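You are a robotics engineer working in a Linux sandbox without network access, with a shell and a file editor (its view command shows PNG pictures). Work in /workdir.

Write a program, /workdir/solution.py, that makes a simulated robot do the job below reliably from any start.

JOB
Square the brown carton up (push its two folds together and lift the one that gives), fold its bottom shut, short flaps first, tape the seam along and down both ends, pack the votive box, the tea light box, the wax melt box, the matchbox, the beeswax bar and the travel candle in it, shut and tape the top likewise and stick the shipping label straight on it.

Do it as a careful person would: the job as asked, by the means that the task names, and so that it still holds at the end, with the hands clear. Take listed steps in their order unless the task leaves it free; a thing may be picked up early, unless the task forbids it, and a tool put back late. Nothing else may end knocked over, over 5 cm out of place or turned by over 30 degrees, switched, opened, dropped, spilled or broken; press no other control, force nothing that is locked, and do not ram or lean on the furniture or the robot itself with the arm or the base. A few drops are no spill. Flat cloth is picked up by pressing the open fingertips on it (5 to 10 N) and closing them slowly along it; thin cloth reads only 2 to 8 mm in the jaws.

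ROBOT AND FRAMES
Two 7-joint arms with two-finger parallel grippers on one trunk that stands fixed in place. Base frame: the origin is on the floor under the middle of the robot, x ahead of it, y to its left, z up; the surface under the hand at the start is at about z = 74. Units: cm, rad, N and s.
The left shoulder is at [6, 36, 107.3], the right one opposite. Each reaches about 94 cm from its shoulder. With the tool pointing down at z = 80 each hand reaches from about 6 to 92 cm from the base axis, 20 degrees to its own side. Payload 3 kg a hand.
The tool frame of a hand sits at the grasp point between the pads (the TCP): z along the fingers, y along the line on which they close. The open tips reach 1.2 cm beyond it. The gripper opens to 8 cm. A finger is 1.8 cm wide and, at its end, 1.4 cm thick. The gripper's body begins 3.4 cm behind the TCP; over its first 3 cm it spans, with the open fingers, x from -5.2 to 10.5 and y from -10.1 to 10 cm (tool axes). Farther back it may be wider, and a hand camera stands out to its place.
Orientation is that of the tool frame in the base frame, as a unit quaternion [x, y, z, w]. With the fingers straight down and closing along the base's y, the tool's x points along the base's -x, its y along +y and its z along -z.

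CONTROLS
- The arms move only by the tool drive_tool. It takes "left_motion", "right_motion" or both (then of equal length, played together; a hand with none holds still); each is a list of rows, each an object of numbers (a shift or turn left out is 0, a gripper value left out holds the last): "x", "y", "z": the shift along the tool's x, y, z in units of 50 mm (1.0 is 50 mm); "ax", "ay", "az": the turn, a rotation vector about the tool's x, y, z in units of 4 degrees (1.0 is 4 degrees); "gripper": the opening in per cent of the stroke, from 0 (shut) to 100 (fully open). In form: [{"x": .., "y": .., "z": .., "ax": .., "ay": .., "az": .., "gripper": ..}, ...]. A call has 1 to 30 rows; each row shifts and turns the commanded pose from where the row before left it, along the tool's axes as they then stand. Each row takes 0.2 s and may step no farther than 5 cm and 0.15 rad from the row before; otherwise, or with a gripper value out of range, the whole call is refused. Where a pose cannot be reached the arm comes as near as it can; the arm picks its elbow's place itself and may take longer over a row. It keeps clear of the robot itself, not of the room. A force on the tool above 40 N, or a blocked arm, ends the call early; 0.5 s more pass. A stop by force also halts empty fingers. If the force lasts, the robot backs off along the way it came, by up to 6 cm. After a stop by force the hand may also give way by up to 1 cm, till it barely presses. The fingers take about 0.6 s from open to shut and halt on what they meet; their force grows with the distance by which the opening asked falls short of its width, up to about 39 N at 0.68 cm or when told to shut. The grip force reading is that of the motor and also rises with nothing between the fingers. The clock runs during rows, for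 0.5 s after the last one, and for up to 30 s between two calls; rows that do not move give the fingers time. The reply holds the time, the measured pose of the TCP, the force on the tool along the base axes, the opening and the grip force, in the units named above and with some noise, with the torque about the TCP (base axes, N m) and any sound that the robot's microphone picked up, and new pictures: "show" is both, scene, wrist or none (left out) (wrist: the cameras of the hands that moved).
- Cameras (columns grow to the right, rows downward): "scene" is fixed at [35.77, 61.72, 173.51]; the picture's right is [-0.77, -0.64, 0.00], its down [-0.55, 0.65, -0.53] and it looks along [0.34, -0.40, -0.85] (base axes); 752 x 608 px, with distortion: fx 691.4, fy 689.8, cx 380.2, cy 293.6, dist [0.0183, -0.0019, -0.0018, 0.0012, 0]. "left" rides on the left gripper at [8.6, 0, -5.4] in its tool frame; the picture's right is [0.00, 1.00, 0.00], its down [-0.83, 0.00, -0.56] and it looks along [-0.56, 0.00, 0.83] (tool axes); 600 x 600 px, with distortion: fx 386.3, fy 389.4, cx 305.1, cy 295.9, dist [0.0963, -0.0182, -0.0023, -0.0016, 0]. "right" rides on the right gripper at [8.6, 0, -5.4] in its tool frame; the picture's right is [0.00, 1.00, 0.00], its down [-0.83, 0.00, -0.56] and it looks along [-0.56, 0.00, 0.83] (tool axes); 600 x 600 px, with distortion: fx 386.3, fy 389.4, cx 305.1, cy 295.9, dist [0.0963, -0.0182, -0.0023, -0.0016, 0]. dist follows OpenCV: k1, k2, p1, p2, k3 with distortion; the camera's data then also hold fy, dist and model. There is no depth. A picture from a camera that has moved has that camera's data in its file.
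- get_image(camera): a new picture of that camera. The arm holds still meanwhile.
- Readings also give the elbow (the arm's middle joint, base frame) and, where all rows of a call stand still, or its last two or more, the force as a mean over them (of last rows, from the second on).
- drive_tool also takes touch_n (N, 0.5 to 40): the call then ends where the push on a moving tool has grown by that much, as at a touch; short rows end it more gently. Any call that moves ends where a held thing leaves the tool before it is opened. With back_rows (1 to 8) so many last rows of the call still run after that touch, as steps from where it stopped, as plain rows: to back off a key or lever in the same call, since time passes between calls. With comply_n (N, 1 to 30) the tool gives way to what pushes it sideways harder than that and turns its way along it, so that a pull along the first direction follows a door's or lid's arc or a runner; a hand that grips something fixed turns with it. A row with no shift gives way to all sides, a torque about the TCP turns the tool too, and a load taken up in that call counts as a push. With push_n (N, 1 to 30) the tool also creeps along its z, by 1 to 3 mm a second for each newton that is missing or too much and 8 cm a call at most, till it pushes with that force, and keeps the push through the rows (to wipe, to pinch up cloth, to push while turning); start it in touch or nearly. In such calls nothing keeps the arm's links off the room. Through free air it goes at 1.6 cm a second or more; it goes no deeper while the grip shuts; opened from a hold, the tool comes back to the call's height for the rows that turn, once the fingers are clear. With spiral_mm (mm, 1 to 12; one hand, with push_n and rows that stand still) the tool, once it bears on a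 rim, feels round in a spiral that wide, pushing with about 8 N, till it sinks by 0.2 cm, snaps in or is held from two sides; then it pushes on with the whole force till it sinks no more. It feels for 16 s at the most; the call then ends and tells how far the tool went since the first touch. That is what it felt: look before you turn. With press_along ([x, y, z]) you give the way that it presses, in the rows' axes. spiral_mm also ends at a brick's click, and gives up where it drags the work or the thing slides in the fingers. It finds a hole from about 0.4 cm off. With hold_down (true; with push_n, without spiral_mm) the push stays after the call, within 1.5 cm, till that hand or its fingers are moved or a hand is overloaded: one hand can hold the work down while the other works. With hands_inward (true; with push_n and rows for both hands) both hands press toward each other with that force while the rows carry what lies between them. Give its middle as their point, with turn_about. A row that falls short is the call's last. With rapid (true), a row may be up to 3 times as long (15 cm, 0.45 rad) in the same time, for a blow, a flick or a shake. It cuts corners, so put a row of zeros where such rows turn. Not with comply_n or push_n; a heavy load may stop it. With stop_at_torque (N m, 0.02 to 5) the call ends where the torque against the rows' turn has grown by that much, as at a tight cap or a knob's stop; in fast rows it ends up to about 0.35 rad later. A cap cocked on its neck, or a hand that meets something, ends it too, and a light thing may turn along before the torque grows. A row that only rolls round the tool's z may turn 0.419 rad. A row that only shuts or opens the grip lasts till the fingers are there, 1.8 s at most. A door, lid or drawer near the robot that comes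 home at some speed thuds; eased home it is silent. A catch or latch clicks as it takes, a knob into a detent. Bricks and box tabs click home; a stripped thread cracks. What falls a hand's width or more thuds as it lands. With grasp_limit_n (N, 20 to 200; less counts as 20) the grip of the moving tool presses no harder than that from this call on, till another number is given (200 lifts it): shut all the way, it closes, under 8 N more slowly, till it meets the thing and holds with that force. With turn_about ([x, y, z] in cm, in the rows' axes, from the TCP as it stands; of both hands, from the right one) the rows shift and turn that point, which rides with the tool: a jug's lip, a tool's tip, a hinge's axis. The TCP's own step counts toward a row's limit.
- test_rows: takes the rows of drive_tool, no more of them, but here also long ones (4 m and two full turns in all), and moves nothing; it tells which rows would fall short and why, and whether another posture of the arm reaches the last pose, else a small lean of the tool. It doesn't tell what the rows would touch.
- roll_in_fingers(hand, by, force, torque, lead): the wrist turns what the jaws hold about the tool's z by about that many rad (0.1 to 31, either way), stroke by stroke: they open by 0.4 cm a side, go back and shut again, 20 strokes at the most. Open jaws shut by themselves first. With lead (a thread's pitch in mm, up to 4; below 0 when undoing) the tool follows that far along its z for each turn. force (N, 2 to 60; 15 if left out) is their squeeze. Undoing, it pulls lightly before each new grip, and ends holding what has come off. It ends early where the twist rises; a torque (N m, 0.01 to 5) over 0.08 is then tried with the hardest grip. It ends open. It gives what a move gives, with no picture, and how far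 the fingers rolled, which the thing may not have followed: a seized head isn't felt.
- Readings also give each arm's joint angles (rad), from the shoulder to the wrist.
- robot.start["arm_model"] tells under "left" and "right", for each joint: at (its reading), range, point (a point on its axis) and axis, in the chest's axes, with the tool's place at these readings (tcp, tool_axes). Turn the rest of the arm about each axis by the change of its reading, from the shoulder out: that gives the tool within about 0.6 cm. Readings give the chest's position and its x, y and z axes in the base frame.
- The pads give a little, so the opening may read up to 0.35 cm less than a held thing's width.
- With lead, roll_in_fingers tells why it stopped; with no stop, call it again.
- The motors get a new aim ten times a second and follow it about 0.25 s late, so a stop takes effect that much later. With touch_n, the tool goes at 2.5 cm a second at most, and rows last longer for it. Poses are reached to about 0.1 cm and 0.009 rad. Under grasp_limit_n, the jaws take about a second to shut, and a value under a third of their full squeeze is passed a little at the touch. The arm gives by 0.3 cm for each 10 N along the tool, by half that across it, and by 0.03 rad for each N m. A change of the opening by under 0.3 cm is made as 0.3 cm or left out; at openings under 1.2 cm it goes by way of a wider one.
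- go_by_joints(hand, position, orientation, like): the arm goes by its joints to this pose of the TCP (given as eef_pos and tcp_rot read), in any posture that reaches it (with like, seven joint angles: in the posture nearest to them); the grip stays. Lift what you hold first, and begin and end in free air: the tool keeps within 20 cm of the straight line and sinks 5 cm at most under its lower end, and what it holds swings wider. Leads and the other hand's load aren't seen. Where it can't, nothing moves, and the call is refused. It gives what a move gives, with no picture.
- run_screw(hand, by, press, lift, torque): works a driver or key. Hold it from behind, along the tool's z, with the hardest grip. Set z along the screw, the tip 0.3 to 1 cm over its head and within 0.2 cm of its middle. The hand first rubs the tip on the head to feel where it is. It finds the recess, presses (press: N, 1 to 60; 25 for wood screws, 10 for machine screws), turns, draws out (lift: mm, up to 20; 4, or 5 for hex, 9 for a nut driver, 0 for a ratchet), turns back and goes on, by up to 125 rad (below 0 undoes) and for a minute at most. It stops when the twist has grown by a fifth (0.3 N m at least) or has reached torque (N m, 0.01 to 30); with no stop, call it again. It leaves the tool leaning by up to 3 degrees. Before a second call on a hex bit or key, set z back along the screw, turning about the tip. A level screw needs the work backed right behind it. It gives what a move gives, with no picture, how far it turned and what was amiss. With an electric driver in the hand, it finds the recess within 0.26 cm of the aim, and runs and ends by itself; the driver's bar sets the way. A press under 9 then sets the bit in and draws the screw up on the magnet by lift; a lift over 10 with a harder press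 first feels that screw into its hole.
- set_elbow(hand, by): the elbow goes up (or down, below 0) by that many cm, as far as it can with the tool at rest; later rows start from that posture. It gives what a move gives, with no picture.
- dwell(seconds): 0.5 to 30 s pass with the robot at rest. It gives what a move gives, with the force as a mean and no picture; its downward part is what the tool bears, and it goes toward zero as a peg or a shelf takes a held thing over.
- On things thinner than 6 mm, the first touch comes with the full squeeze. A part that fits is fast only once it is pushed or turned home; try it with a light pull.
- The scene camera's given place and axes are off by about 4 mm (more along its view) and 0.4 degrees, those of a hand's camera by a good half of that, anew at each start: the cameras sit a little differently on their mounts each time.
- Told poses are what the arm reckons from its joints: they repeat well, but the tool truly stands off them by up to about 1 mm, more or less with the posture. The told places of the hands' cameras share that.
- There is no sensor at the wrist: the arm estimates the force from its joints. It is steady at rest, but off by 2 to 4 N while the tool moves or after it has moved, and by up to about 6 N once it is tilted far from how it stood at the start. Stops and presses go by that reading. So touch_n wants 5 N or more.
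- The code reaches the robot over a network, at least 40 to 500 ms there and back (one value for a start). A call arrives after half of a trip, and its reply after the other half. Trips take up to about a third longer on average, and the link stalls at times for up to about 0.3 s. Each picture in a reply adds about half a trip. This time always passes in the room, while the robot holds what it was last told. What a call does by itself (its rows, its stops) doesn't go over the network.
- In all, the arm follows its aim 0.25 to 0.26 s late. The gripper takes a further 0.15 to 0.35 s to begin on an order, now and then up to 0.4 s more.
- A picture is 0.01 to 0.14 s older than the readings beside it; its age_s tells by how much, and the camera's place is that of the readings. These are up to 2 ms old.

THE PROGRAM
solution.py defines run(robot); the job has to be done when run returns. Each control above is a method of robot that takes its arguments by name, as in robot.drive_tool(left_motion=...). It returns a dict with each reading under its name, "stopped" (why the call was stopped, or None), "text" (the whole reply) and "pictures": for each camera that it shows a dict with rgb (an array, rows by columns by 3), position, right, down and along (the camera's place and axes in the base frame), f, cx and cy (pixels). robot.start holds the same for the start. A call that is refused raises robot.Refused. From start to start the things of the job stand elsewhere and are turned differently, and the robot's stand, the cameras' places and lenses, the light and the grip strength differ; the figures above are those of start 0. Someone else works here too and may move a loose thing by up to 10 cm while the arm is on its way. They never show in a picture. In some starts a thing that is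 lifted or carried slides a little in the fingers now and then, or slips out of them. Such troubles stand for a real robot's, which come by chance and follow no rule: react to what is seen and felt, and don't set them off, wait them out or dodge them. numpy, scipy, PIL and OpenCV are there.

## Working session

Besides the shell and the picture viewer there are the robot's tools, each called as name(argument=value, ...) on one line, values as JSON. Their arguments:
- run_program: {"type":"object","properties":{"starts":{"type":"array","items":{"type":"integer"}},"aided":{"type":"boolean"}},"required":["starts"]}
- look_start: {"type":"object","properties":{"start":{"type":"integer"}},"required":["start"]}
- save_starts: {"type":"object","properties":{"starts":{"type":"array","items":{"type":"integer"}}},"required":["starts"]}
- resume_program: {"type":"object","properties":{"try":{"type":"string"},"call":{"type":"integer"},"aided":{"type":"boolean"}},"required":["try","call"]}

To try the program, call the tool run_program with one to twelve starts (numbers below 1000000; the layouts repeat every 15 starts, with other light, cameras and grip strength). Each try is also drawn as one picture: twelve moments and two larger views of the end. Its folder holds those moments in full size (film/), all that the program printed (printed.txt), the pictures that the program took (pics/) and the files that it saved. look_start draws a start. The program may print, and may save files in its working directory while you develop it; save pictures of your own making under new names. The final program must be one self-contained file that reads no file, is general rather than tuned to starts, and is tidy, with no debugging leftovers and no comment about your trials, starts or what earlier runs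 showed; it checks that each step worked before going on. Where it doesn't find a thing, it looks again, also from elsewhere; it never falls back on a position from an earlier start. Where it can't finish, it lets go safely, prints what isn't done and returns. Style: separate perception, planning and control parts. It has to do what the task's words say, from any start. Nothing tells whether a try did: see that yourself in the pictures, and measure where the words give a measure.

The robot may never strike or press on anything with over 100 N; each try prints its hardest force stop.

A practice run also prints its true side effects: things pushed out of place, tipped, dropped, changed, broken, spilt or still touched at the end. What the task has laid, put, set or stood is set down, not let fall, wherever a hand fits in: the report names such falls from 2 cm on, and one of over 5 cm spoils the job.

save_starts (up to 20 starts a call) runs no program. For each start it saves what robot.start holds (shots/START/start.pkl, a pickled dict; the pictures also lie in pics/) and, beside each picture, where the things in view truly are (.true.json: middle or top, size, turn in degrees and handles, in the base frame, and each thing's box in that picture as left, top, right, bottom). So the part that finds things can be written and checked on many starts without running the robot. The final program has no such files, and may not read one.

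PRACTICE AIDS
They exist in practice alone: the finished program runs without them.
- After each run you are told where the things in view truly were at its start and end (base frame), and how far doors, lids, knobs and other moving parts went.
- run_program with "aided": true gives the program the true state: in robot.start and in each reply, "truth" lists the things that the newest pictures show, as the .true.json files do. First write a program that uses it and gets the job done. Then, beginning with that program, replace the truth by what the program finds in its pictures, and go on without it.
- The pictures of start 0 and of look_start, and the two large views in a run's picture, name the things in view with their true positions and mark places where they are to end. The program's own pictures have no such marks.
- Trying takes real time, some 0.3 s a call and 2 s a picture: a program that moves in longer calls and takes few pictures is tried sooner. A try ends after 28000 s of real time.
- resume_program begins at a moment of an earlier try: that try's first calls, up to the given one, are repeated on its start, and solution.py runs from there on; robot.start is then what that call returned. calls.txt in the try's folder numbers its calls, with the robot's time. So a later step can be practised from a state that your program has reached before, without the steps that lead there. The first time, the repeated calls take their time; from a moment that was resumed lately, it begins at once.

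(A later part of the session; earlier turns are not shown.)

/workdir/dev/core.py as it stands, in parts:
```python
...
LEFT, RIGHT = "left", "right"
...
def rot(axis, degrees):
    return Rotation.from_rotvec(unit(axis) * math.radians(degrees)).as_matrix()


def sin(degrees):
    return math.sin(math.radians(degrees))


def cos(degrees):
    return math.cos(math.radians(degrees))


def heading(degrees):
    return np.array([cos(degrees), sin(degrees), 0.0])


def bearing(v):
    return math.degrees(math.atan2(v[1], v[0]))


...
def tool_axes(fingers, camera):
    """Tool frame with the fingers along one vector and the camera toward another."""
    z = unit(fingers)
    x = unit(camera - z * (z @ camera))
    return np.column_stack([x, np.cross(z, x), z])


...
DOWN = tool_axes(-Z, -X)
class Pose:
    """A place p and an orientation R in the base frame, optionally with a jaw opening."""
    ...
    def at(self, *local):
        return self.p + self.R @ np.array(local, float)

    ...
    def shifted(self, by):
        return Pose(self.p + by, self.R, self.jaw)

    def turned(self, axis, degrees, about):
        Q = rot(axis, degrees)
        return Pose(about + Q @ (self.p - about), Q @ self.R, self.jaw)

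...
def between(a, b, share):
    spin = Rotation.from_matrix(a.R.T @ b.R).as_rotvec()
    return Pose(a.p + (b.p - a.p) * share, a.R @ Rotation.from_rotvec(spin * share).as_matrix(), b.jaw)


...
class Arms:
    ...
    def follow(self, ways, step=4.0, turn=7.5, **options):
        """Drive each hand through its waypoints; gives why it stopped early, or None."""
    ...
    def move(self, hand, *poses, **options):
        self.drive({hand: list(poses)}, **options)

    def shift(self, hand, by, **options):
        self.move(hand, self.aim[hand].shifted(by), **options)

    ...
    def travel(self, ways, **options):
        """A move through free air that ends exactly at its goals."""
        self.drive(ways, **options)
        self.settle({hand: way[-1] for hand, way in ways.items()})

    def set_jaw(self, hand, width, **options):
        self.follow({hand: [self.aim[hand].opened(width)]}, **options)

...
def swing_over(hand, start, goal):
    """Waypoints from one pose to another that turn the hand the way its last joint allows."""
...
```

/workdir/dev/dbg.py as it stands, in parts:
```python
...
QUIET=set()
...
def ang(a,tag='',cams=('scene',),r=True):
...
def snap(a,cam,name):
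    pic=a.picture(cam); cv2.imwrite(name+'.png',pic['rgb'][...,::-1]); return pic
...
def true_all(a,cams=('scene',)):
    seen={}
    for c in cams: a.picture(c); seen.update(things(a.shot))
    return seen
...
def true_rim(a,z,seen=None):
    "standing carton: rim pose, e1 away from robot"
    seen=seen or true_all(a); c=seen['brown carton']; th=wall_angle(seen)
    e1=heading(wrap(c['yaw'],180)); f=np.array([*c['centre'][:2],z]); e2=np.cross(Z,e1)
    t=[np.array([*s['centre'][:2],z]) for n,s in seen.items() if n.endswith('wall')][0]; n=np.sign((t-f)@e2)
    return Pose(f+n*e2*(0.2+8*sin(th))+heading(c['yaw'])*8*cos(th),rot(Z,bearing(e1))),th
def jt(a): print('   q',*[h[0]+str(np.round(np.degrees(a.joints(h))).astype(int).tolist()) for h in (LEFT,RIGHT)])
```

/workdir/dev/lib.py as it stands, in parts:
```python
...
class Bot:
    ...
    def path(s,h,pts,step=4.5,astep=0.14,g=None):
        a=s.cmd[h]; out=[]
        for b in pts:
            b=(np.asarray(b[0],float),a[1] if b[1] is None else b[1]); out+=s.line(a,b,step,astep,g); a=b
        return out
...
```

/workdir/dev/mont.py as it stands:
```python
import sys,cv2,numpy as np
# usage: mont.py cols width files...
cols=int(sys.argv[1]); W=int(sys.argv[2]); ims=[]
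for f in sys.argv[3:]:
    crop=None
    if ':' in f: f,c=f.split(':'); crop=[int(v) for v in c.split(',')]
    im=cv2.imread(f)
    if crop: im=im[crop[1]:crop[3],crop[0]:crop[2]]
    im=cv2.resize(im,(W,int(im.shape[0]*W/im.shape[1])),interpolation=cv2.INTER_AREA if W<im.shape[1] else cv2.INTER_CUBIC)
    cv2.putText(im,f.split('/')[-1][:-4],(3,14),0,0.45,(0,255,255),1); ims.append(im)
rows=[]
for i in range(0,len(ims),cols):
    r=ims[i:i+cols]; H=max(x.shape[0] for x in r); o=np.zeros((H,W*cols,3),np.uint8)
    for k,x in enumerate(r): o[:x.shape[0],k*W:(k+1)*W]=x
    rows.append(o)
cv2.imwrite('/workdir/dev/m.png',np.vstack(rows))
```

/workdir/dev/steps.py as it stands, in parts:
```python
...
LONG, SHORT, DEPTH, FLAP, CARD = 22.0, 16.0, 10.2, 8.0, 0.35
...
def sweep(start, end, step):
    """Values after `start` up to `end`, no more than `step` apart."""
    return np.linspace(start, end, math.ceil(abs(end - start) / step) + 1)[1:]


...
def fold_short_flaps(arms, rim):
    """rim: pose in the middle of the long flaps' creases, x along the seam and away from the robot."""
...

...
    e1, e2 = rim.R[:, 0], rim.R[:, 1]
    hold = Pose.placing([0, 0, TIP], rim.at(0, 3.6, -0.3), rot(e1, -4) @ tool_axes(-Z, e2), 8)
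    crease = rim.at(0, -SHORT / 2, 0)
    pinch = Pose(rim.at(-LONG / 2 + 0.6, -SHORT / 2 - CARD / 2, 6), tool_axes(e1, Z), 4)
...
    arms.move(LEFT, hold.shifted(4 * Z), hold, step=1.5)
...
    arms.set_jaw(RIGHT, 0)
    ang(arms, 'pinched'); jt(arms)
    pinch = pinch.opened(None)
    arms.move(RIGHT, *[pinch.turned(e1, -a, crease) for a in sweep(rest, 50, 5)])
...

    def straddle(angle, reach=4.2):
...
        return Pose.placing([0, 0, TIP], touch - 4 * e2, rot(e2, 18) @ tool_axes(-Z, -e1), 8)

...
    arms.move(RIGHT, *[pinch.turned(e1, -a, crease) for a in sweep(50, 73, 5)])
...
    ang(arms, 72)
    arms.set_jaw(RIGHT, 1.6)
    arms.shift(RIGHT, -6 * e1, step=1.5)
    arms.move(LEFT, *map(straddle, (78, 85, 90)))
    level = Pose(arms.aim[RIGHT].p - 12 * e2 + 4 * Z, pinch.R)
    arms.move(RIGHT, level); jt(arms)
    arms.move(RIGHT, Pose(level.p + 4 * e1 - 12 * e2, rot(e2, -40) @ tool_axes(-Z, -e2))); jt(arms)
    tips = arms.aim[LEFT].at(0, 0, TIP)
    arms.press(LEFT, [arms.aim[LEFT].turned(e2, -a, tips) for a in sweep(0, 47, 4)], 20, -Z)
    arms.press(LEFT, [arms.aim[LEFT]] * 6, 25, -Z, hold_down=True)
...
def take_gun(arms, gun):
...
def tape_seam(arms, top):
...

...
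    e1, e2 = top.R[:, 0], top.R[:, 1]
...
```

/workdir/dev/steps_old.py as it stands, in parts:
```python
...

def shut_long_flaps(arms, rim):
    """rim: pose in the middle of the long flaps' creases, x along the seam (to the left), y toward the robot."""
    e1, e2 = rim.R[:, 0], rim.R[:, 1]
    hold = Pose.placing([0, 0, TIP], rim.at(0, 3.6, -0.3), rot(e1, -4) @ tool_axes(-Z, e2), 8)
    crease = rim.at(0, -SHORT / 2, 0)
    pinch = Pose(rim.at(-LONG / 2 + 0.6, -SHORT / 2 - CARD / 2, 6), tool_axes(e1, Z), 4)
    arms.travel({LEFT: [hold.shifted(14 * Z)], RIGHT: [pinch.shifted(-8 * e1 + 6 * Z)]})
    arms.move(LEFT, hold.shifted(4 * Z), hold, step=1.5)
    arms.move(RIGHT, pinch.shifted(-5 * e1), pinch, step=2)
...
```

View /workdir/dev/m.png

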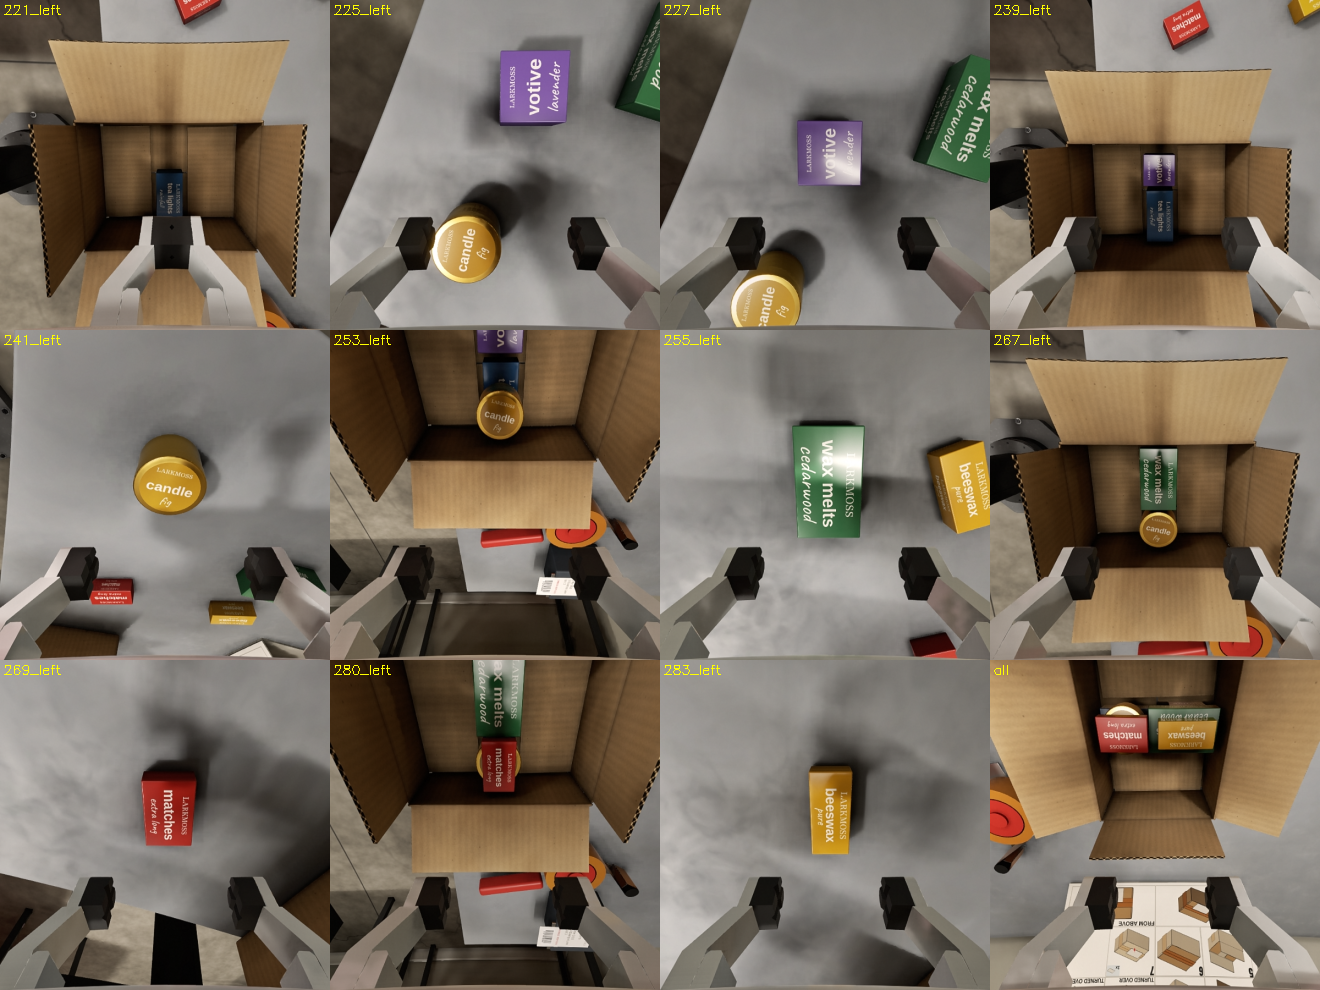

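```bash
cd /workdir; python - <<'E'
s=open('dev/steps.py').read()
s=s.replace("def shut_long_flaps(arms, rim):","def shut_long_flaps(arms, rim, rest=0):")
s=s.replace("""    arms.travel({LEFT: [hold.shifted(14 * Z)], RIGHT: [pinch.shifted(-7 * e1 + 3 * Z)]})
    arms.move(LEFT, hold.shifted(4 * Z), hold, step=1.5)
    arms.move(RIGHT, pinch.shifted(-5 * e1), pinch, step=2)
""","""    first = pinch.turned(e1, -rest, crease)
    arms.travel({LEFT: [hold.shifted(14 * Z)], RIGHT: [first.shifted(-7 * e1 + 3 * Z)]})
    arms.move(LEFT, hold.shifted(4 * Z), hold, step=1.5)
    arms.move(RIGHT, first.shifted(-5 * e1), first, step=2)
""")
s=s.replace("for a in sweep(0, 50, 5)])\n    jt(arms)","for a in sweep(rest, 50, 5)])\n    ang(arms, 50); jt(arms)")
s=s.replace("""        touch = rim.at(-2, SHORT / 2 + CARD * cos(angle) - reach * sin(angle), reach * cos(angle) + CARD * sin(angle))
""","""        out = -(reach if angle > 0 else FLAP) * sin(angle)
        touch = rim.at(-2, SHORT / 2 + CARD * cos(angle) + out, reach * cos(angle) + CARD * sin(angle))
""")
s=s.replace("""    arms.move(LEFT, hold.shifted(12 * Z), straddle(-15).shifted(8 * Z))
""","""    ready = straddle(rest).shifted(1.8 * e2)
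    arms.move(LEFT, hold.shifted(12 * Z), ready.shifted(8 * Z))
""")
s=s.replace("""    arms.move(LEFT, straddle(-15), step=2)
    arms.move(LEFT, *map(straddle, sweep(-15, 72, 5)))
""","""    arms.move(LEFT, ready, step=2)
    arms.move(LEFT, *map(straddle, sweep(rest - 5, 72, 5)))
    ang(arms, 72)
""")
s+='''

def return_gun(arms, grasp, top):
    e1, e2 = top.R[:, 0], top.R[:, 1]
    arms.shift(RIGHT, -14 * e2 + 6 * e1 + 8 * Z, step=2.5)
    arms.travel({RIGHT: [Pose([55, -22, 108], between(arms.aim[RIGHT], grasp, 0.5).R), grasp.shifted(22 * Z), grasp.shifted(3 * Z)]}, step=2.5, turn=5)
    arms.move(RIGHT, grasp.shifted(0.1 * Z), step=0.6)
    arms.set_jaw(RIGHT, 6)
    arms.shift(RIGHT, 20 * Z)
'''
open('dev/steps.py','w').write(s)
E
cat > solution.py <<'E'
import sys
sys.path.insert(0,'/workdir/dev')
from steps import *
@guarded
def run(arms):
    QUIET.add('bottom')
    rim,th=true_rim(arms,84.2); print(rim.p,bearing(rim.R[:,0]),th)
    e1,e2=rim.R[:,0],rim.R[:,1]
    arms.move(LEFT,*swing_over(LEFT,arms.aim[LEFT],Pose([70,28,104],tool_axes(-Z,heading(55)))))
    fold_short_flaps(arms,rim); ang(arms,'short')
    rim,th=true_rim(arms,84.2); print(rim.p,bearing(rim.R[:,0]),th)
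    shut_long_flaps(arms,rim,-58)
    top,th=true_rim(arms,84.55); print(top.p,bearing(top.R[:,0]),th)
    g=Pose([73.9,-19.1,76.9],rot(Z,10)); s=true_all(arms,('right','scene'))
    if 'red tape gun' in s: t=s['red tape gun']; print(t['centre'],t['yaw']); g=Pose(t['centre'],rot(Z,t['yaw']))
    grasp=take_gun(arms,g)
    tape_seam(arms,top); jt(arms)
    return_gun(arms,grasp,top)
    arms.move(LEFT,arms.aim[LEFT].shifted(5*Z),step=1)
    arms.move(LEFT,*swing_over(LEFT,arms.aim[LEFT],Pose(top.at(-3,0,20),DOWN))); snap(arms,'left','top'); ang(arms,'end')
E
```

```text
(no output)
```

resume_program(try="051_start1", call=246, aided=true)

```text
start 1: the program ran to its end; ended at 729 s after 80 calls; force stops 0; side effects: none; picture: runs/052_start1/film.png
truly, at the start (base frame, cm): brown carton middle [73.0, 18.0, 74.2], turned -90.0 degrees; votive box middle [73.2, 57.1, 76.1], turned 25.0 degrees; brown carton inside top [68.5, 18.0, 82.3], turned -90.0 degrees; tea light box middle [73.5, 46.4, 75.7], turned -29.0 degrees; wax melt box middle [85.4, 47.4, 75.4], turned -173.0 degrees; matchbox middle [67.3, 34.0, 74.9], turned -155.0 degrees; beeswax bar middle [86.1, 36.8, 75.1], turned -153.0 degrees; travel candle middle [65.2, 56.2, 75.8], turned 12.0 degrees; shipping label middle [77.5, -34.0, 81.5], turned -90.0 degrees; red tape gun middle [73.9, -19.1, 76.9], turned 10.0 degrees; brown carton right bottom flap middle [64.3, -1.0, 74.5], turned to -0.0 degrees (shut 90.0, open 0.0); brown carton right wall middle [73.0, -1.0, 74.5], turned to 2.0 degrees (shut 90.0, open 0.0); brown carton back bottom flap middle [63.9, 2.0, 75.1], turned to 0.0 degrees (shut 90.0, open 0.0); brown carton back wall middle [73.0, 2.0, 75.1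], turned to 178.0 degrees (shut 90.0, open 0.0); brown carton right top flap middle [81.7, -1.0, 74.5], turned to -0.0 degrees (shut 90.0, open 0.0); brown carton back top flap middle [82.1, 2.0, 75.1], turned to 0.0 degrees (shut 90.0, open 0.0)
truly, at the end (base frame, cm): brown carton middle [63.1, 16.5, 79.2], turned -3.0 degrees; shipping label middle [77.5, -34.0, 81.5], turned -90.0 degrees; brown carton back top flap middle [62.7, 4.2, 84.3], turned to 90.2 degrees (shut 90.0, open 0.0); brown carton front top flap middle [62.9, 12.4, 84.3], turned to 90.3 degrees (shut 90.0, open 0.0); brown carton left top flap middle [55.7, 8.7, 83.9], turned to 90.0 degrees (shut 90.0, open 0.0); brown carton right top flap middle [69.9, 7.8, 83.9], turned to 90.0 degrees (shut 90.0, open 0.0); red tape gun middle [74.0, -19.0, 76.9], turned 10.0 degrees; brown carton left wall middle [51.6, 8.8, 79.2], turned to 89.0 degrees (shut 90.0, open 0.0); brown carton back wall middle [62.5, 0.1, 79.2], turned to 91.0 degrees (shut 90.0, open 0.0); label feeder middle [80.1, -34.0, 77.7], turned -90.0 degrees; brown carton right wall middle [74.0, 7.7, 79.2], turned to 89.0 degrees (shut 90.0, open 0.0); brown carton back bottom flap middle [62.7, 4.2, 74.2], turned to 90.0 degrees (shut 90.0, open 0.0); brown carton front bottom flap middle [62.9, 12.4, 74.2], turned to 90.0 degrees (shut 90.0, open 0.0)
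truly, parts that move: brown carton right bottom flap turns from 90 (shut) to 0 (open) degrees: -0 at the start, -0 to 89.9 on the way, 89.8 at the end; brown carton right wall turns from 90 (shut) to 0 (open) degrees: 2 at the start, 2 to 89 on the way, 89 at the end; brown carton back bottom flap turns from 90 (shut) to 0 (open) degrees: 0 at the start, 0 to 90.1 on the way, 90 at the end; brown carton back wall turns from 90 (shut) to 0 (open) degrees: 178 at the start, 91 to 178 on the way, 91 at the end; brown carton right top flap turns from 90 (shut) to 0 (open) degrees: -0 at the start, -0 to 132.3 on the way, 90 at the end; brown carton back top flap turns from 90 (shut) to 0 (open) degrees: 0 at the start, -59 to 90.3 on the way, 90.2 at the end; brown carton front top flap turns from 90 (shut) to 0 (open) degrees: -57.3 at the start, -57.3 to 90.3 on the way, 90.3 at the end; brown carton left top flap turns from 90 (shut) to 0 (open) degrees: -0 at the start, -0 to 122.5 on the way, 90 at the end
[63.25357954  8.6014743  84.2       ] 0.0 88.9
[135] L 70.2,7.7,83.5 e0.4/1 F-1,-1,8 w0.0 R 56.1,9.4,83.3 e0.3/0 F-2,1,8 w0.0 
    C[62.5, 17.0, 79.2] y0 t90 ltf=122 lw=89 rtf=132 rw=89
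[short] L 69.2,7.8,96.6 e0.0/1 F0,0,1 w0.0 R 45.1,9.3,95.8 e0.1/0 F-2,-1,3 w0.0 
    C[62.5, 17.0, 79.2] y0 t90 batf=-58 ftf=-57 ltf=67 lw=89 rtf=72 rw=89
[62.65357954  8.8014743  84.2       ] 0.0 88.9
[pinched] L 62.6,12.4,85.2 e0.1/0 F1,-1,3 w7.9 R 52.2,-4.3,87.3 e0.1/0 F-2,1,5 w0.3 
    C[62.5, 17.0, 79.2] y0 t90 batf=-59 ftf=-57 ltf=92 lw=89 rtf=92
   q l[1, 30, 21, 114, -11, 36, -61] r[-62, -67, 115, 133, -107, 34, 71]
[50] L 62.6,12.5,85.1 e0.0/0 F1,0,2 w8.0 R 52.2,5.2,88.1 e0.1/0 F-3,-3,3 w0.3 
    C[62.6, 17.0, 79.2] y-1 t90 batf=50 ftf=-57 ltf=92 lw=89 rtf=92
   q l[1, 30, 21, 114, -12, 36, -61] r[-60, -74, 111, 122, -88, 26, -56]
[72] L 61.1,9.0,87.3 e0.4/0 F-3,7,8 w8.0 R 52.3,6.2,86.0 e0.3/1 F-1,-3,3 w0.3 
    C[62.7, 16.9, 79.2] y-1 t90 batf=73 ftf=70 ltf=89 lw=89 rtf=89
   q l[14, 36, 13, 97, 0, 64, 25] r[-46, -70, 107, 143, -101, 27, 12]
   q l[14, 36, 13, 97, 0, 63, 25] r[-93, -13, 113, 141, -129, 5, 62]
[held] L 60.3,8.3,86.0 e0.0/0 F1,2,24 w7.9 R 50.1,-17.6,90.0 e0.2/0 F-2,1,2 w1.6 
    C[63.0, 16.4, 79.2] y-3 t90 batf=90 ftf=90 ltf=90 lw=89 rtf=90
[62.72429138  8.20467237 84.55      ] -3.0000000000000004 88.9
[at gun] L 60.3,8.3,86.0 e0.0/0 F1,1,24 w7.9 R 70.1,-21.5,78.2 e0.1/0 F-1,0,1 w6.0 
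wall -0.50 [12.36 -6.58] T-0.75 F [ 5.  -6.7] w 2.19 
edge [12.37 -0.59] T-0.63 F [ 2.3 -7.1] w 2.19 
top [10.81  1.06] T0.08 F [1.1 6.2] w 2.19 rip
run [4.95 1.1 ] T0.24 F [0.3 2.5] w 2.19 rip
side [4.97 1.09] T0.27 F [-0.4  2.6] w 2.19 
end [-9.93  1.08] T-0.27 F [ 2.6 11. ] w 2.19 rip rip rip rip rip
out [-13.52  -0.25] T0.03 F [ 0.8 -7.1] w 2.19 
level [-13.66  -1.39] T0.19 F [ 0.5 -7. ] w 2.19 
near [-12.49  -1.6 ] T0.40 F [-8.5 -6.7] w 2.19 rip
down [-12.44  -7.41] T0.44 F [-9.1 -5. ] w 2.19 rip snap rip
10 [-12.41  -6.57] T0.30 F [-2.7 -7.5] w 2.2 
20 [-12.42  -6.54] T0.42 F [-3.3 -7.9] w 2.2 
30 [-12.39  -6.48] T0.52 F [-4.1 -8.2] w 2.2 
40 [-12.34  -6.47] T0.44 F [-2.5 -7.7] w 2.2 
45 [-12.32  -6.37] T0.39 F [-2.5 -6.9] w 2.2 rip
50 [-12.45  -6.39] T0.23 F [-4.4 -5.6] w 2.2 snap
away [-16.09  -6.36] T0.09 F [ 0.1 -5.8] w 2.2 
   q l[-51, 65, 68, 116, -40, 36, -61] r[-90, -20, 132, 148, 139, 86, -17]
[end] L 59.6,8.3,103.8 e0.8/1 F0,1,-2 w8.0 R 70.0,-21.5,98.3 e0.0/0 F0,1,3 w6.0 
    C[63.1, 16.5, 79.2] y-3 t90 batf=90 ftf=90 ltf=90 lw=89 rtf=90 rw=89
```

```bash
cd /workdir; ls runs/052_start1/ runs/052_start1/film; grep -c . runs/052_start1/calls.txt; tail -30 runs/052_start1/calls.txt | tr '\n' ';' | cut -c1-900
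```

```text
runs/052_start1/:
calls.txt
film
film.png
pics
printed.txt
solution.py
top.png

runs/052_start1/film:
00_368s.png
01_411s.png
02_458s.png
03_508s.png
04_546s.png
05_572s.png
06_572s.png
07_590s.png
08_622s.png
09_624s.png
10_695s.png
11_729s.png
326
297 658.1 s drive_tool;298 659.7 s drive_tool;299 662.0 s drive_tool;300 664.1 s drive_tool;301 669.0 s drive_tool;302 670.0 s drive_tool;303 671.9 s drive_tool;304 674.4 s drive_tool;305 681.3 s drive_tool;306 684.0 s drive_tool;307 689.0 s drive_tool;308 691.4 s drive_tool;309 694.7 s drive_tool;310 696.2 s drive_tool;311 698.1 s drive_tool;312 699.7 s drive_tool;313 701.5 s drive_tool;314 702.8 s drive_tool;315 704.1 s drive_tool;316 705.9 s drive_tool;317 708.4 s drive_tool;318 715.2 s drive_tool;319 716.4 s drive_tool;320 718.2 s drive_tool;321 719.7 s drive_tool;322 721.7 s drive_tool;323 723.6 s drive_tool;324 727.6 s drive_tool;325 727.9 s get_image;326 728.5 s get_image;
```

View /workdir/runs/052_start1/film.png

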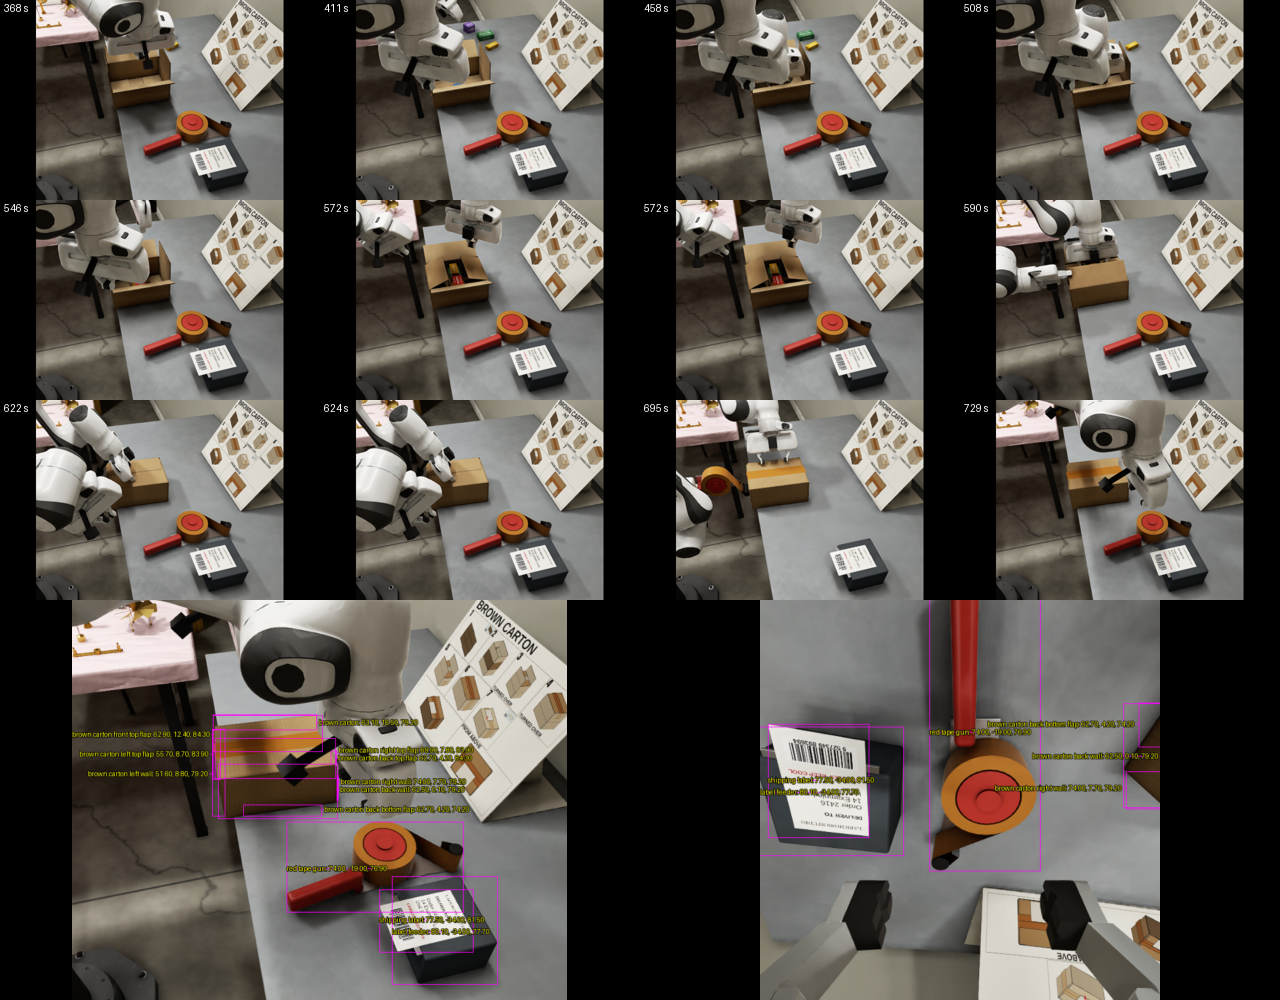

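```bash
cd /workdir; cat >> dev/dbg.py <<'E'
def inspect(arms,top,tag=''):
    e1,e2=top.R[:,0],top.R[:,1]
    for n,P in (('near',Pose(top.at(-15,0,8),tool_axes(-Z,-e1))),('far',Pose(top.at(15.5,0,7),tool_axes(-Z,e1)))):
        arms.follow({LEFT:swing_over(LEFT,arms.aim[LEFT],Pose([*(P.p[:2]-[2,0]),max(P.p[2],101)],P.R))+[P]}); snap(arms,'left',n+tag)
        arms.shift(LEFT,8*Z-3*e1)
E
cat > solution.py <<'E'
import sys
sys.path.insert(0,'/workdir/dev')
from steps import *
@guarded
def run(arms):
    top,th=true_rim(arms,84.55)
    inspect(arms,top)
E
```

```text
(no output)
```

resume_program(try="052_start1", call=326, aided=true)

```text
start 1: the program ran to its end; ended at 745 s after 7 calls; force stops 3, the hardest at 54 N; side effects: none; picture: runs/053_start1/film.png
truly, at the start (base frame, cm): brown carton middle [73.0, 18.0, 74.2], turned -90.0 degrees; votive box middle [73.2, 57.1, 76.1], turned 25.0 degrees; brown carton inside top [68.5, 18.0, 82.3], turned -90.0 degrees; tea light box middle [73.5, 46.4, 75.7], turned -29.0 degrees; wax melt box middle [85.4, 47.4, 75.4], turned -173.0 degrees; matchbox middle [67.3, 34.0, 74.9], turned -155.0 degrees; beeswax bar middle [86.1, 36.8, 75.1], turned -153.0 degrees; travel candle middle [65.2, 56.2, 75.8], turned 12.0 degrees; shipping label middle [77.5, -34.0, 81.5], turned -90.0 degrees; red tape gun middle [73.9, -19.1, 76.9], turned 10.0 degrees; brown carton right bottom flap middle [64.3, -1.0, 74.5], turned to -0.0 degrees (shut 90.0, open 0.0); brown carton right wall middle [73.0, -1.0, 74.5], turned to 2.0 degrees (shut 90.0, open 0.0); brown carton back bottom flap middle [63.9, 2.0, 75.1], turned to 0.0 degrees (shut 90.0, open 0.0); brown carton back wall middle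 [73.0, 2.0, 75.1], turned to 178.0 degrees (shut 90.0, open 0.0); brown carton right top flap middle [81.7, -1.0, 74.5], turned to -0.0 degrees (shut 90.0, open 0.0); brown carton back top flap middle [82.1, 2.0, 75.1], turned to 0.0 degrees (shut 90.0, open 0.0)
truly, at the end (base frame, cm): brown carton middle [69.0, 22.3, 79.2], turned -99.0 degrees; wax melt box middle [64.0, 23.3, 79.9], turned 171.0 degrees; matchbox middle [57.0, 24.5, 82.3], turned 171.0 degrees; beeswax bar middle [64.2, 23.3, 82.4], turned 171.0 degrees; shipping label middle [77.5, -34.0, 81.5], turned -90.0 degrees; brown carton left top flap middle [62.1, 30.5, 84.2], turned to 86.5 degrees (shut 90.0, open 0.0); brown carton front top flap middle [66.9, 22.6, 87.8], turned to 30.9 degrees (shut 90.0, open 0.0); brown carton back top flap middle [55.6, 24.1, 87.3], turned to 43.3 degrees (shut 90.0, open 0.0); brown carton left wall middle [62.6, 34.5, 79.2], turned to 89.0 degrees (shut 90.0, open 0.0); red tape gun middle [80.7, -19.2, 76.9], turned 10.0 degrees; label feeder middle [80.1, -34.0, 77.7], turned -90.0 degrees; brown carton right top flap middle [59.7, 16.4, 84.1], turned to 87.5 degrees (shut 90.0, open 0.0); brown carton back wall middle [52.8, 24.6, 79.2], turned to 91.0 degrees (shut 90.0, open 0.0); brown carton right wall middle [59.1, 12.4, 79.2], turned to 89.0 degrees (shut 90.0, open 0.0)
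truly, parts that move: brown carton right bottom flap turns from 90 (shut) to 0 (open) degrees: -0 at the start, -0 to 89.9 on the way, 89.7 at the end; brown carton right wall turns from 90 (shut) to 0 (open) degrees: 2 at the start, 2 to 89 on the way, 89 at the end; brown carton back bottom flap turns from 90 (shut) to 0 (open) degrees: 0 at the start, 0 to 90 on the way, 90 at the end; brown carton back wall turns from 90 (shut) to 0 (open) degrees: 178 at the start, 91 to 178 on the way, 91 at the end; brown carton right top flap turns from 90 (shut) to 0 (open) degrees: -0 at the start, -0 to 132.3 on the way, 87.5 at the end; brown carton back top flap turns from 90 (shut) to 0 (open) degrees: 0 at the start, -59 to 90.3 on the way, 43.3 at the end; brown carton front top flap turns from 90 (shut) to 0 (open) degrees: -57.3 at the start, -57.3 to 90.3 on the way, 30.9 at the end; brown carton left top flap turns from 90 (shut) to 0 (open) degrees: -0 at the start, -0 to 122.5 on the way, 86.5 at the end
```

```bash
cd /workdir; python dev/mont.py 3 420 runs/052_start1/top.png runs/053_start1/near.png runs/053_start1/far.png
```

```text
(no output)
```

View /workdir/dev/m.png

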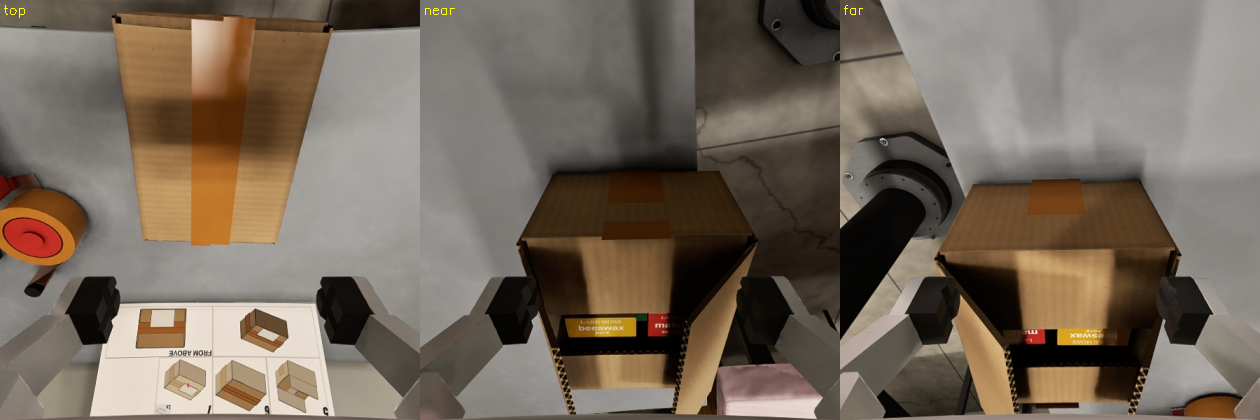

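View /workdir/runs/053_start1/film.png

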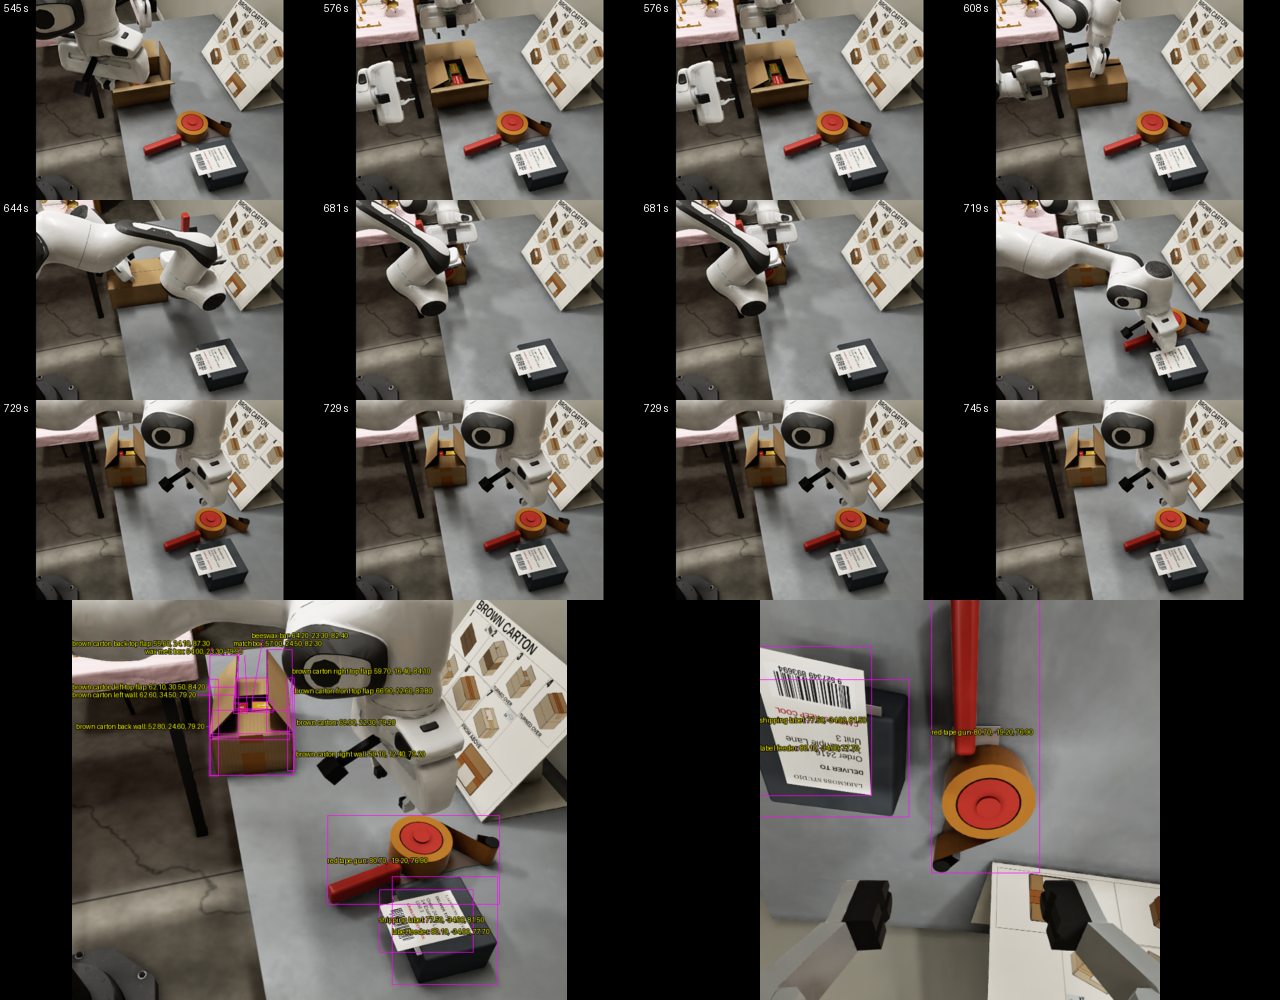

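```bash
cd /workdir; cat runs/053_start1/printed.txt | head; paste <(cut -d' ' -f1,2,4 runs/052_start1/calls.txt) <(cut -d' ' -f2 runs/053_start1/calls.txt) | awk '{d=$4-$2; if ((d-p)^2>0.3) print $0, d; p=d}' | head -20
```

```text
(no output)
```

```bash
cd /workdir; for r in 028 040 042 043 044; do echo == $r; grep -iE "rip|snap|wall|edge|top|far" runs/${r}_start1/printed.txt | cut -c1-130 | head -14; done; sed -n 1,60p dev/kin.py
```

```text
== 028
heard: rip
[wall] L 65.0,8.8,93.8 e0.0/0 F-1,-0,25 w7.9 R 63.5,-11.8,106.3 e0.0/0 F-3,-5,-2 w2.2 ['heard: rip']
heard: rip, rip
[edge] L 65.0,8.8,93.8 e0.0/0 F-1,-0,24 w7.9 R 63.4,-11.1,109.9 e0.0/0 F-2,-5,-1 w2.2 ['heard: rip, rip']
[top] L 65.0,8.8,93.8 e0.0/0 F-1,-0,25 w7.9 R 63.6,-3.8,112.1 e0.3/2 F-2,-1,-2 w2.2 ['heard: rip']
FAILED right hand out of reach, approached as far as the arm can: row 14 (row 14: the arm would meet the robot's body; short by 0.
[fail] L 65.0,8.8,93.8 e0.0/0 F-1,-1,24 w7.9 R 63.9,-0.0,111.9 e0.0/0 F-1,-2,9 w2.2 ['heard: rip']
== 040
[12.42 -0.03 -5.52][wall] L 60.1,7.8,93.9 e0.0/0 F-1,3,25 w7.9 R 76.7,2.6,105.5 e0.0/0 F3,-4,-7 w2.2 
[11.87 -0.13 -0.67][edge] L 60.1,7.8,93.9 e0.0/0 F-0,3,25 w7.9 R 76.5,2.6,110.3 e0.0/0 F5,-2,-7 w2.2 ['heard: rip, rip']
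[9.34 0.1  1.15][top] L 60.1,7.8,93.9 e0.0/0 F1,2,24 w7.9 R 75.0,3.0,111.9 e0.0/0 F2,-2,8 w2.2 
[4.98 0.18 1.16][run] L 60.1,7.8,93.9 e0.0/0 F1,3,25 w7.9 R 72.3,3.7,111.6 e0.0/0 F1,-3,7 w2.2 ['heard: rip, rip']
[-2.4  -0.02  0.37][mid] L 64.1,13.0,93.9 e0.0/0 F-5,2,22 w8.0 R 54.0,7.4,110.4 e0.0/0 F-1,-3,10 w2.4 ['heard: rip']
[-9.67 -0.23 -1.59][end] L 64.1,13.0,93.9 e0.0/0 F-6,2,23 w8.0 R 39.0,10.4,102.9 e0.0/0 F2,-4,2 w2.5 ['heard: rip, rip, rip, rip']
[-13.15   0.11  -2.97][corner] L 64.1,13.0,93.9 e0.0/0 F-5,3,22 w8.0 R 35.6,11.3,101.4 e0.2/1 F-1,-2,4 w2.7 ['heard: rip']
[-10.     0.26  -8.4 ][down] L 64.1,13.0,93.9 e0.0/0 F-5,2,22 w8.0 R 38.3,10.9,95.5 e0.0/0 F-1,-2,8 w3.6 ['heard: rip, rip']
[-10.05   0.06  -8.35][40] L 64.1,13.0,93.9 e0.0/0 F-5,3,23 w8.0 R 40.9,10.3,98.4 e0.0/0 F-2,-2,10 w3.9 ['heard: rip, rip']
[-10.11   0.08  -8.07][50] L 64.1,13.0,93.9 e0.0/0 F-4,2,22 w8.0 R 43.2,9.8,100.4 e0.0/0 F-3,-1,13 w4.1 ['heard: rip']
[-10.58   0.15  -7.53][60] L 64.1,13.0,93.9 e0.0/0 F-3,2,22 w8.0 R 45.5,9.3,102.3 e0.0/0 F-4,-1,20 w4.5 ['heard: rip']
[-1.545e+01 -1.000e-02 -6.730e+00][away] L 64.1,13.0,93.9 e0.0/0 F-4,2,21 w8.0 R 44.0,9.6,104.1 e0.4/1 F2,-3,22 w5.0 ['heard: rip'
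== 042
edge [12.36 -0.15] T-0.33 F [ 3.4 -5.4] w 2.19 
run [4.92 1.11] T0.25 F [1.3 1.2] w 2.19 ['rip, rip']
mid [-1.93  1.07] T-0.13 F [0.9 0. ] w 2.19 ['rip, rip']
end [-10.14   1.09] T-0.08 F [ 1.2 -2.7] w 2.19 ['rip, rip']
FAILED left hand out of reach, approached as far as the arm can: row 18 (row 18: joint 5 at its end (1 is at the shoulder); short 
== 043
   up [12.33 -3.17] T-0.87 F [ 5.8 -5.8] w 2.2 rip
edge [12.29 -0.58] T-0.57 F [ 4.6 -6.3] w 2.2 rip
corner [10.43  1.12] T0.06 F [1.  0.3] w 2.19 rip
run [4.88 1.12] T0.15 F [2.8 2. ] w 2.19 rip
mid [-1.88  1.09] T0.06 F [1.  2.4] w 2.19 rip rip
end [-11.72   0.78] T0.51 F [-1.8 -2. ] w 2.19 rip rip
tilt [-12.83   0.07] T0.24 F [ 0.8 -5.9] w 2.38 rip
FAILED right hand out of reach, approached as far as the arm can: row 8 (row 8: joint 4 at its end (1 is at the shoulder); short b
[fail] L 64.2,13.0,93.9 e0.2/0 F-3,0,23 w8.0 R 35.4,-15.6,109.8 e0.0/0 F1,-2,-5 w2.2 ['heard: snap']
== 044
wall -1.00 [12.34 -6.54] T-0.83 F [ 6.8 -5.6] w 2.19 
edge [12.21 -0.63] T-0.87 F [ 3.9 -6.6] w 2.2 rip rip
top [10.87  1.1 ] T0.12 F [2.3 4.9] w 2.19 rip
run [4.99 1.14] T0.28 F [2.5 4. ] w 2.19 rip
end [-10.08   1.1 ] T-0.31 F [2.5 7.9] w 2.19 rip rip rip rip rip
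near [-12.31  -1.37] T0.39 F [-7.3 -4.1] w 2.19 rip
down [-12.22  -7.23] T0.39 F [-8.7 -4.3] w 2.19 rip
50 [-12.2   -6.39] T0.56 F [-6.8 -4.9] w 2.2 snap
FAILED left hand out of reach, approached as far as the arm can: row 19 (row 19: joint 7 at its end (1 is at the shoulder); short 
import numpy as np, math
from scipy.spatial.transform import Rotation as Rot
def _exp(w,a):
    x,y,z=w; c,s=math.cos(a),math.sin(a); C=1-c
    return np.array([[c+x*x*C,x*y*C-z*s,x*z*C+y*s],[y*x*C+z*s,c+y*y*C,y*z*C-x*s],[z*x*C-y*s,z*y*C+x*s,c+z*z*C]])
def logR(R):
    v=np.array([R[2,1]-R[1,2],R[0,2]-R[2,0],R[1,0]-R[0,1]])/2; s=np.linalg.norm(v); c=(np.trace(R)-1)/2
    if c<-0.9: return Rot.from_matrix(R).as_rotvec()
    return v if s<1e-9 else v/s*math.atan2(s,c)
class Arm:
    def __init__(s,start,h):
        m=start['arm_model'][h]; o=np.array(start['chest position'])
        s.q0=np.array(m['at']); s.lo,s.hi=np.array(m['range']).T
        s.P=np.array(m['point'])+o; s.A=np.array(m['axis']); s.A/=np.linalg.norm(s.A,axis=1)[:,None]
        s.tcp=np.array(m['tcp'])+o; s.R0=Rot.from_matrix(np.array(m['tool_axes']).T).as_matrix()
    def fk(s,q):
        R=np.eye(3); t=np.zeros(3); P=np.zeros((7,3)); A=np.zeros((7,3))
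        for i in range(7):
            P[i]=R@s.P[i]+t; A[i]=R@s.A[i]
            E=_exp(s.A[i],q[i]-s.q0[i]); t=t+R@(s.P[i]-E@s.P[i]); R=R@E
        return R@s.tcp+t,R@s.R0,P,A
    def ik(s,p,R,q,margin=0.05,it=60,center=0.0):
        q=np.clip(np.array(q,float),s.lo+margin,s.hi-margin)
        for k in range(it):
            x,X,P,A=s.fk(q); e=np.r_[(p-x)/30,logR(R@X.T)]
            if np.linalg.norm(e)<5e-4 and (center==0 or k>it//2): break
            J=np.vstack([np.cross(A,x-P).T/30,A.T]); free=np.ones(7,bool)
            for _ in range(3):
                Jf=J*free; G=Jf.T@np.linalg.inv(Jf@Jf.T+1e-3*np.eye(6)); d=G@e
                if center and k<it//2:
                    u=(q-(s.lo+s.hi)/2)/((s.hi-s.lo)/2); d+=(np.eye(7)-G@Jf)@(-center*u**5*free)
                bad=((q+d>s.hi-margin)&(d>0)|(q+d<s.lo+margin)&(d<0))&free&((q>s.hi-margin-1e-6)|(q<s.lo+margin+1e-6))
                if not bad.any(): break
                free&=~bad
            n=np.abs(d).max(); q=np.clip(q+d*min(1,0.3/max(n,1e-9)),s.lo+margin,s.hi-margin)
        x,X,P,A=s.fk(q)
        return q,np.linalg.norm(p-x),np.degrees(np.linalg.norm(logR(R@X.T)))
    def margin(s,q): return np.minimum(q-s.lo,s.hi-q)
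def track(arm,poses,q,center=0.02):
    from core import between,turn_between
    out=[]
    for a,b in zip(poses,poses[1:]):
        n=int(max(np.linalg.norm(a.p-b.p)/2,turn_between(a.R,b.R)/4))+1; m=99; err=0
        for k in range(n):
            P=between(a,b,(k+1)/n); q,e,an=arm.ik(P.p,P.R,q,it=12,center=center); mm=np.degrees(arm.margin(q)); err=max(err,e)
            if mm.min()<m: m=mm.min(); j=mm.argmin()+1
        out.append(f'{np.degrees(q).round().astype(int).tolist()} m{m:.0f}@{j} e{err:.1f}')
    return out
```

```bash
cd /workdir; ls runs/00[1-3]_start1/*.png runs/00[1-3]_start1/pics/*.png | tr '\n' ' '
```

```text
runs/002_start1/film.png runs/002_start1/gun_b.png runs/002_start1/gun_top.png runs/002_start1/label.png runs/002_start1/nose_a.png runs/002_start1/nose_top.png runs/002_start1/pics/000_left.png runs/002_start1/pics/000_right.png runs/002_start1/pics/000_scene.png runs/002_start1/pics/006_right.png runs/002_start1/pics/011_right.png runs/002_start1/pics/016_right.png runs/002_start1/pics/021_right.png runs/002_start1/pics/026_right.png runs/002_start1/pics/031_right.png runs/002_start1/pics/032_scene.png runs/002_start1/sc.png runs/002_start1/sheet.png runs/003_start1/film.png runs/003_start1/h0.png runs/003_start1/h1.png runs/003_start1/h2.png runs/003_start1/nose1.png runs/003_start1/nose2.png runs/003_start1/nose3.png runs/003_start1/pics/000_left.png runs/003_start1/pics/000_right.png runs/003_start1/pics/000_scene.png runs/003_start1/pics/005_right.png runs/003_start1/pics/008_right.png runs/003_start1/pics/011_right.png runs/003_start1/pics/017_right.png runs/003_start1/pics/022_right.png runs/003_start1/pics/028_right.png 
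```

```bash
cd /workdir; python dev/mont.py 2 680 runs/002_start1/sheet.png runs/002_start1/label.png
```

```text
(no output)
```

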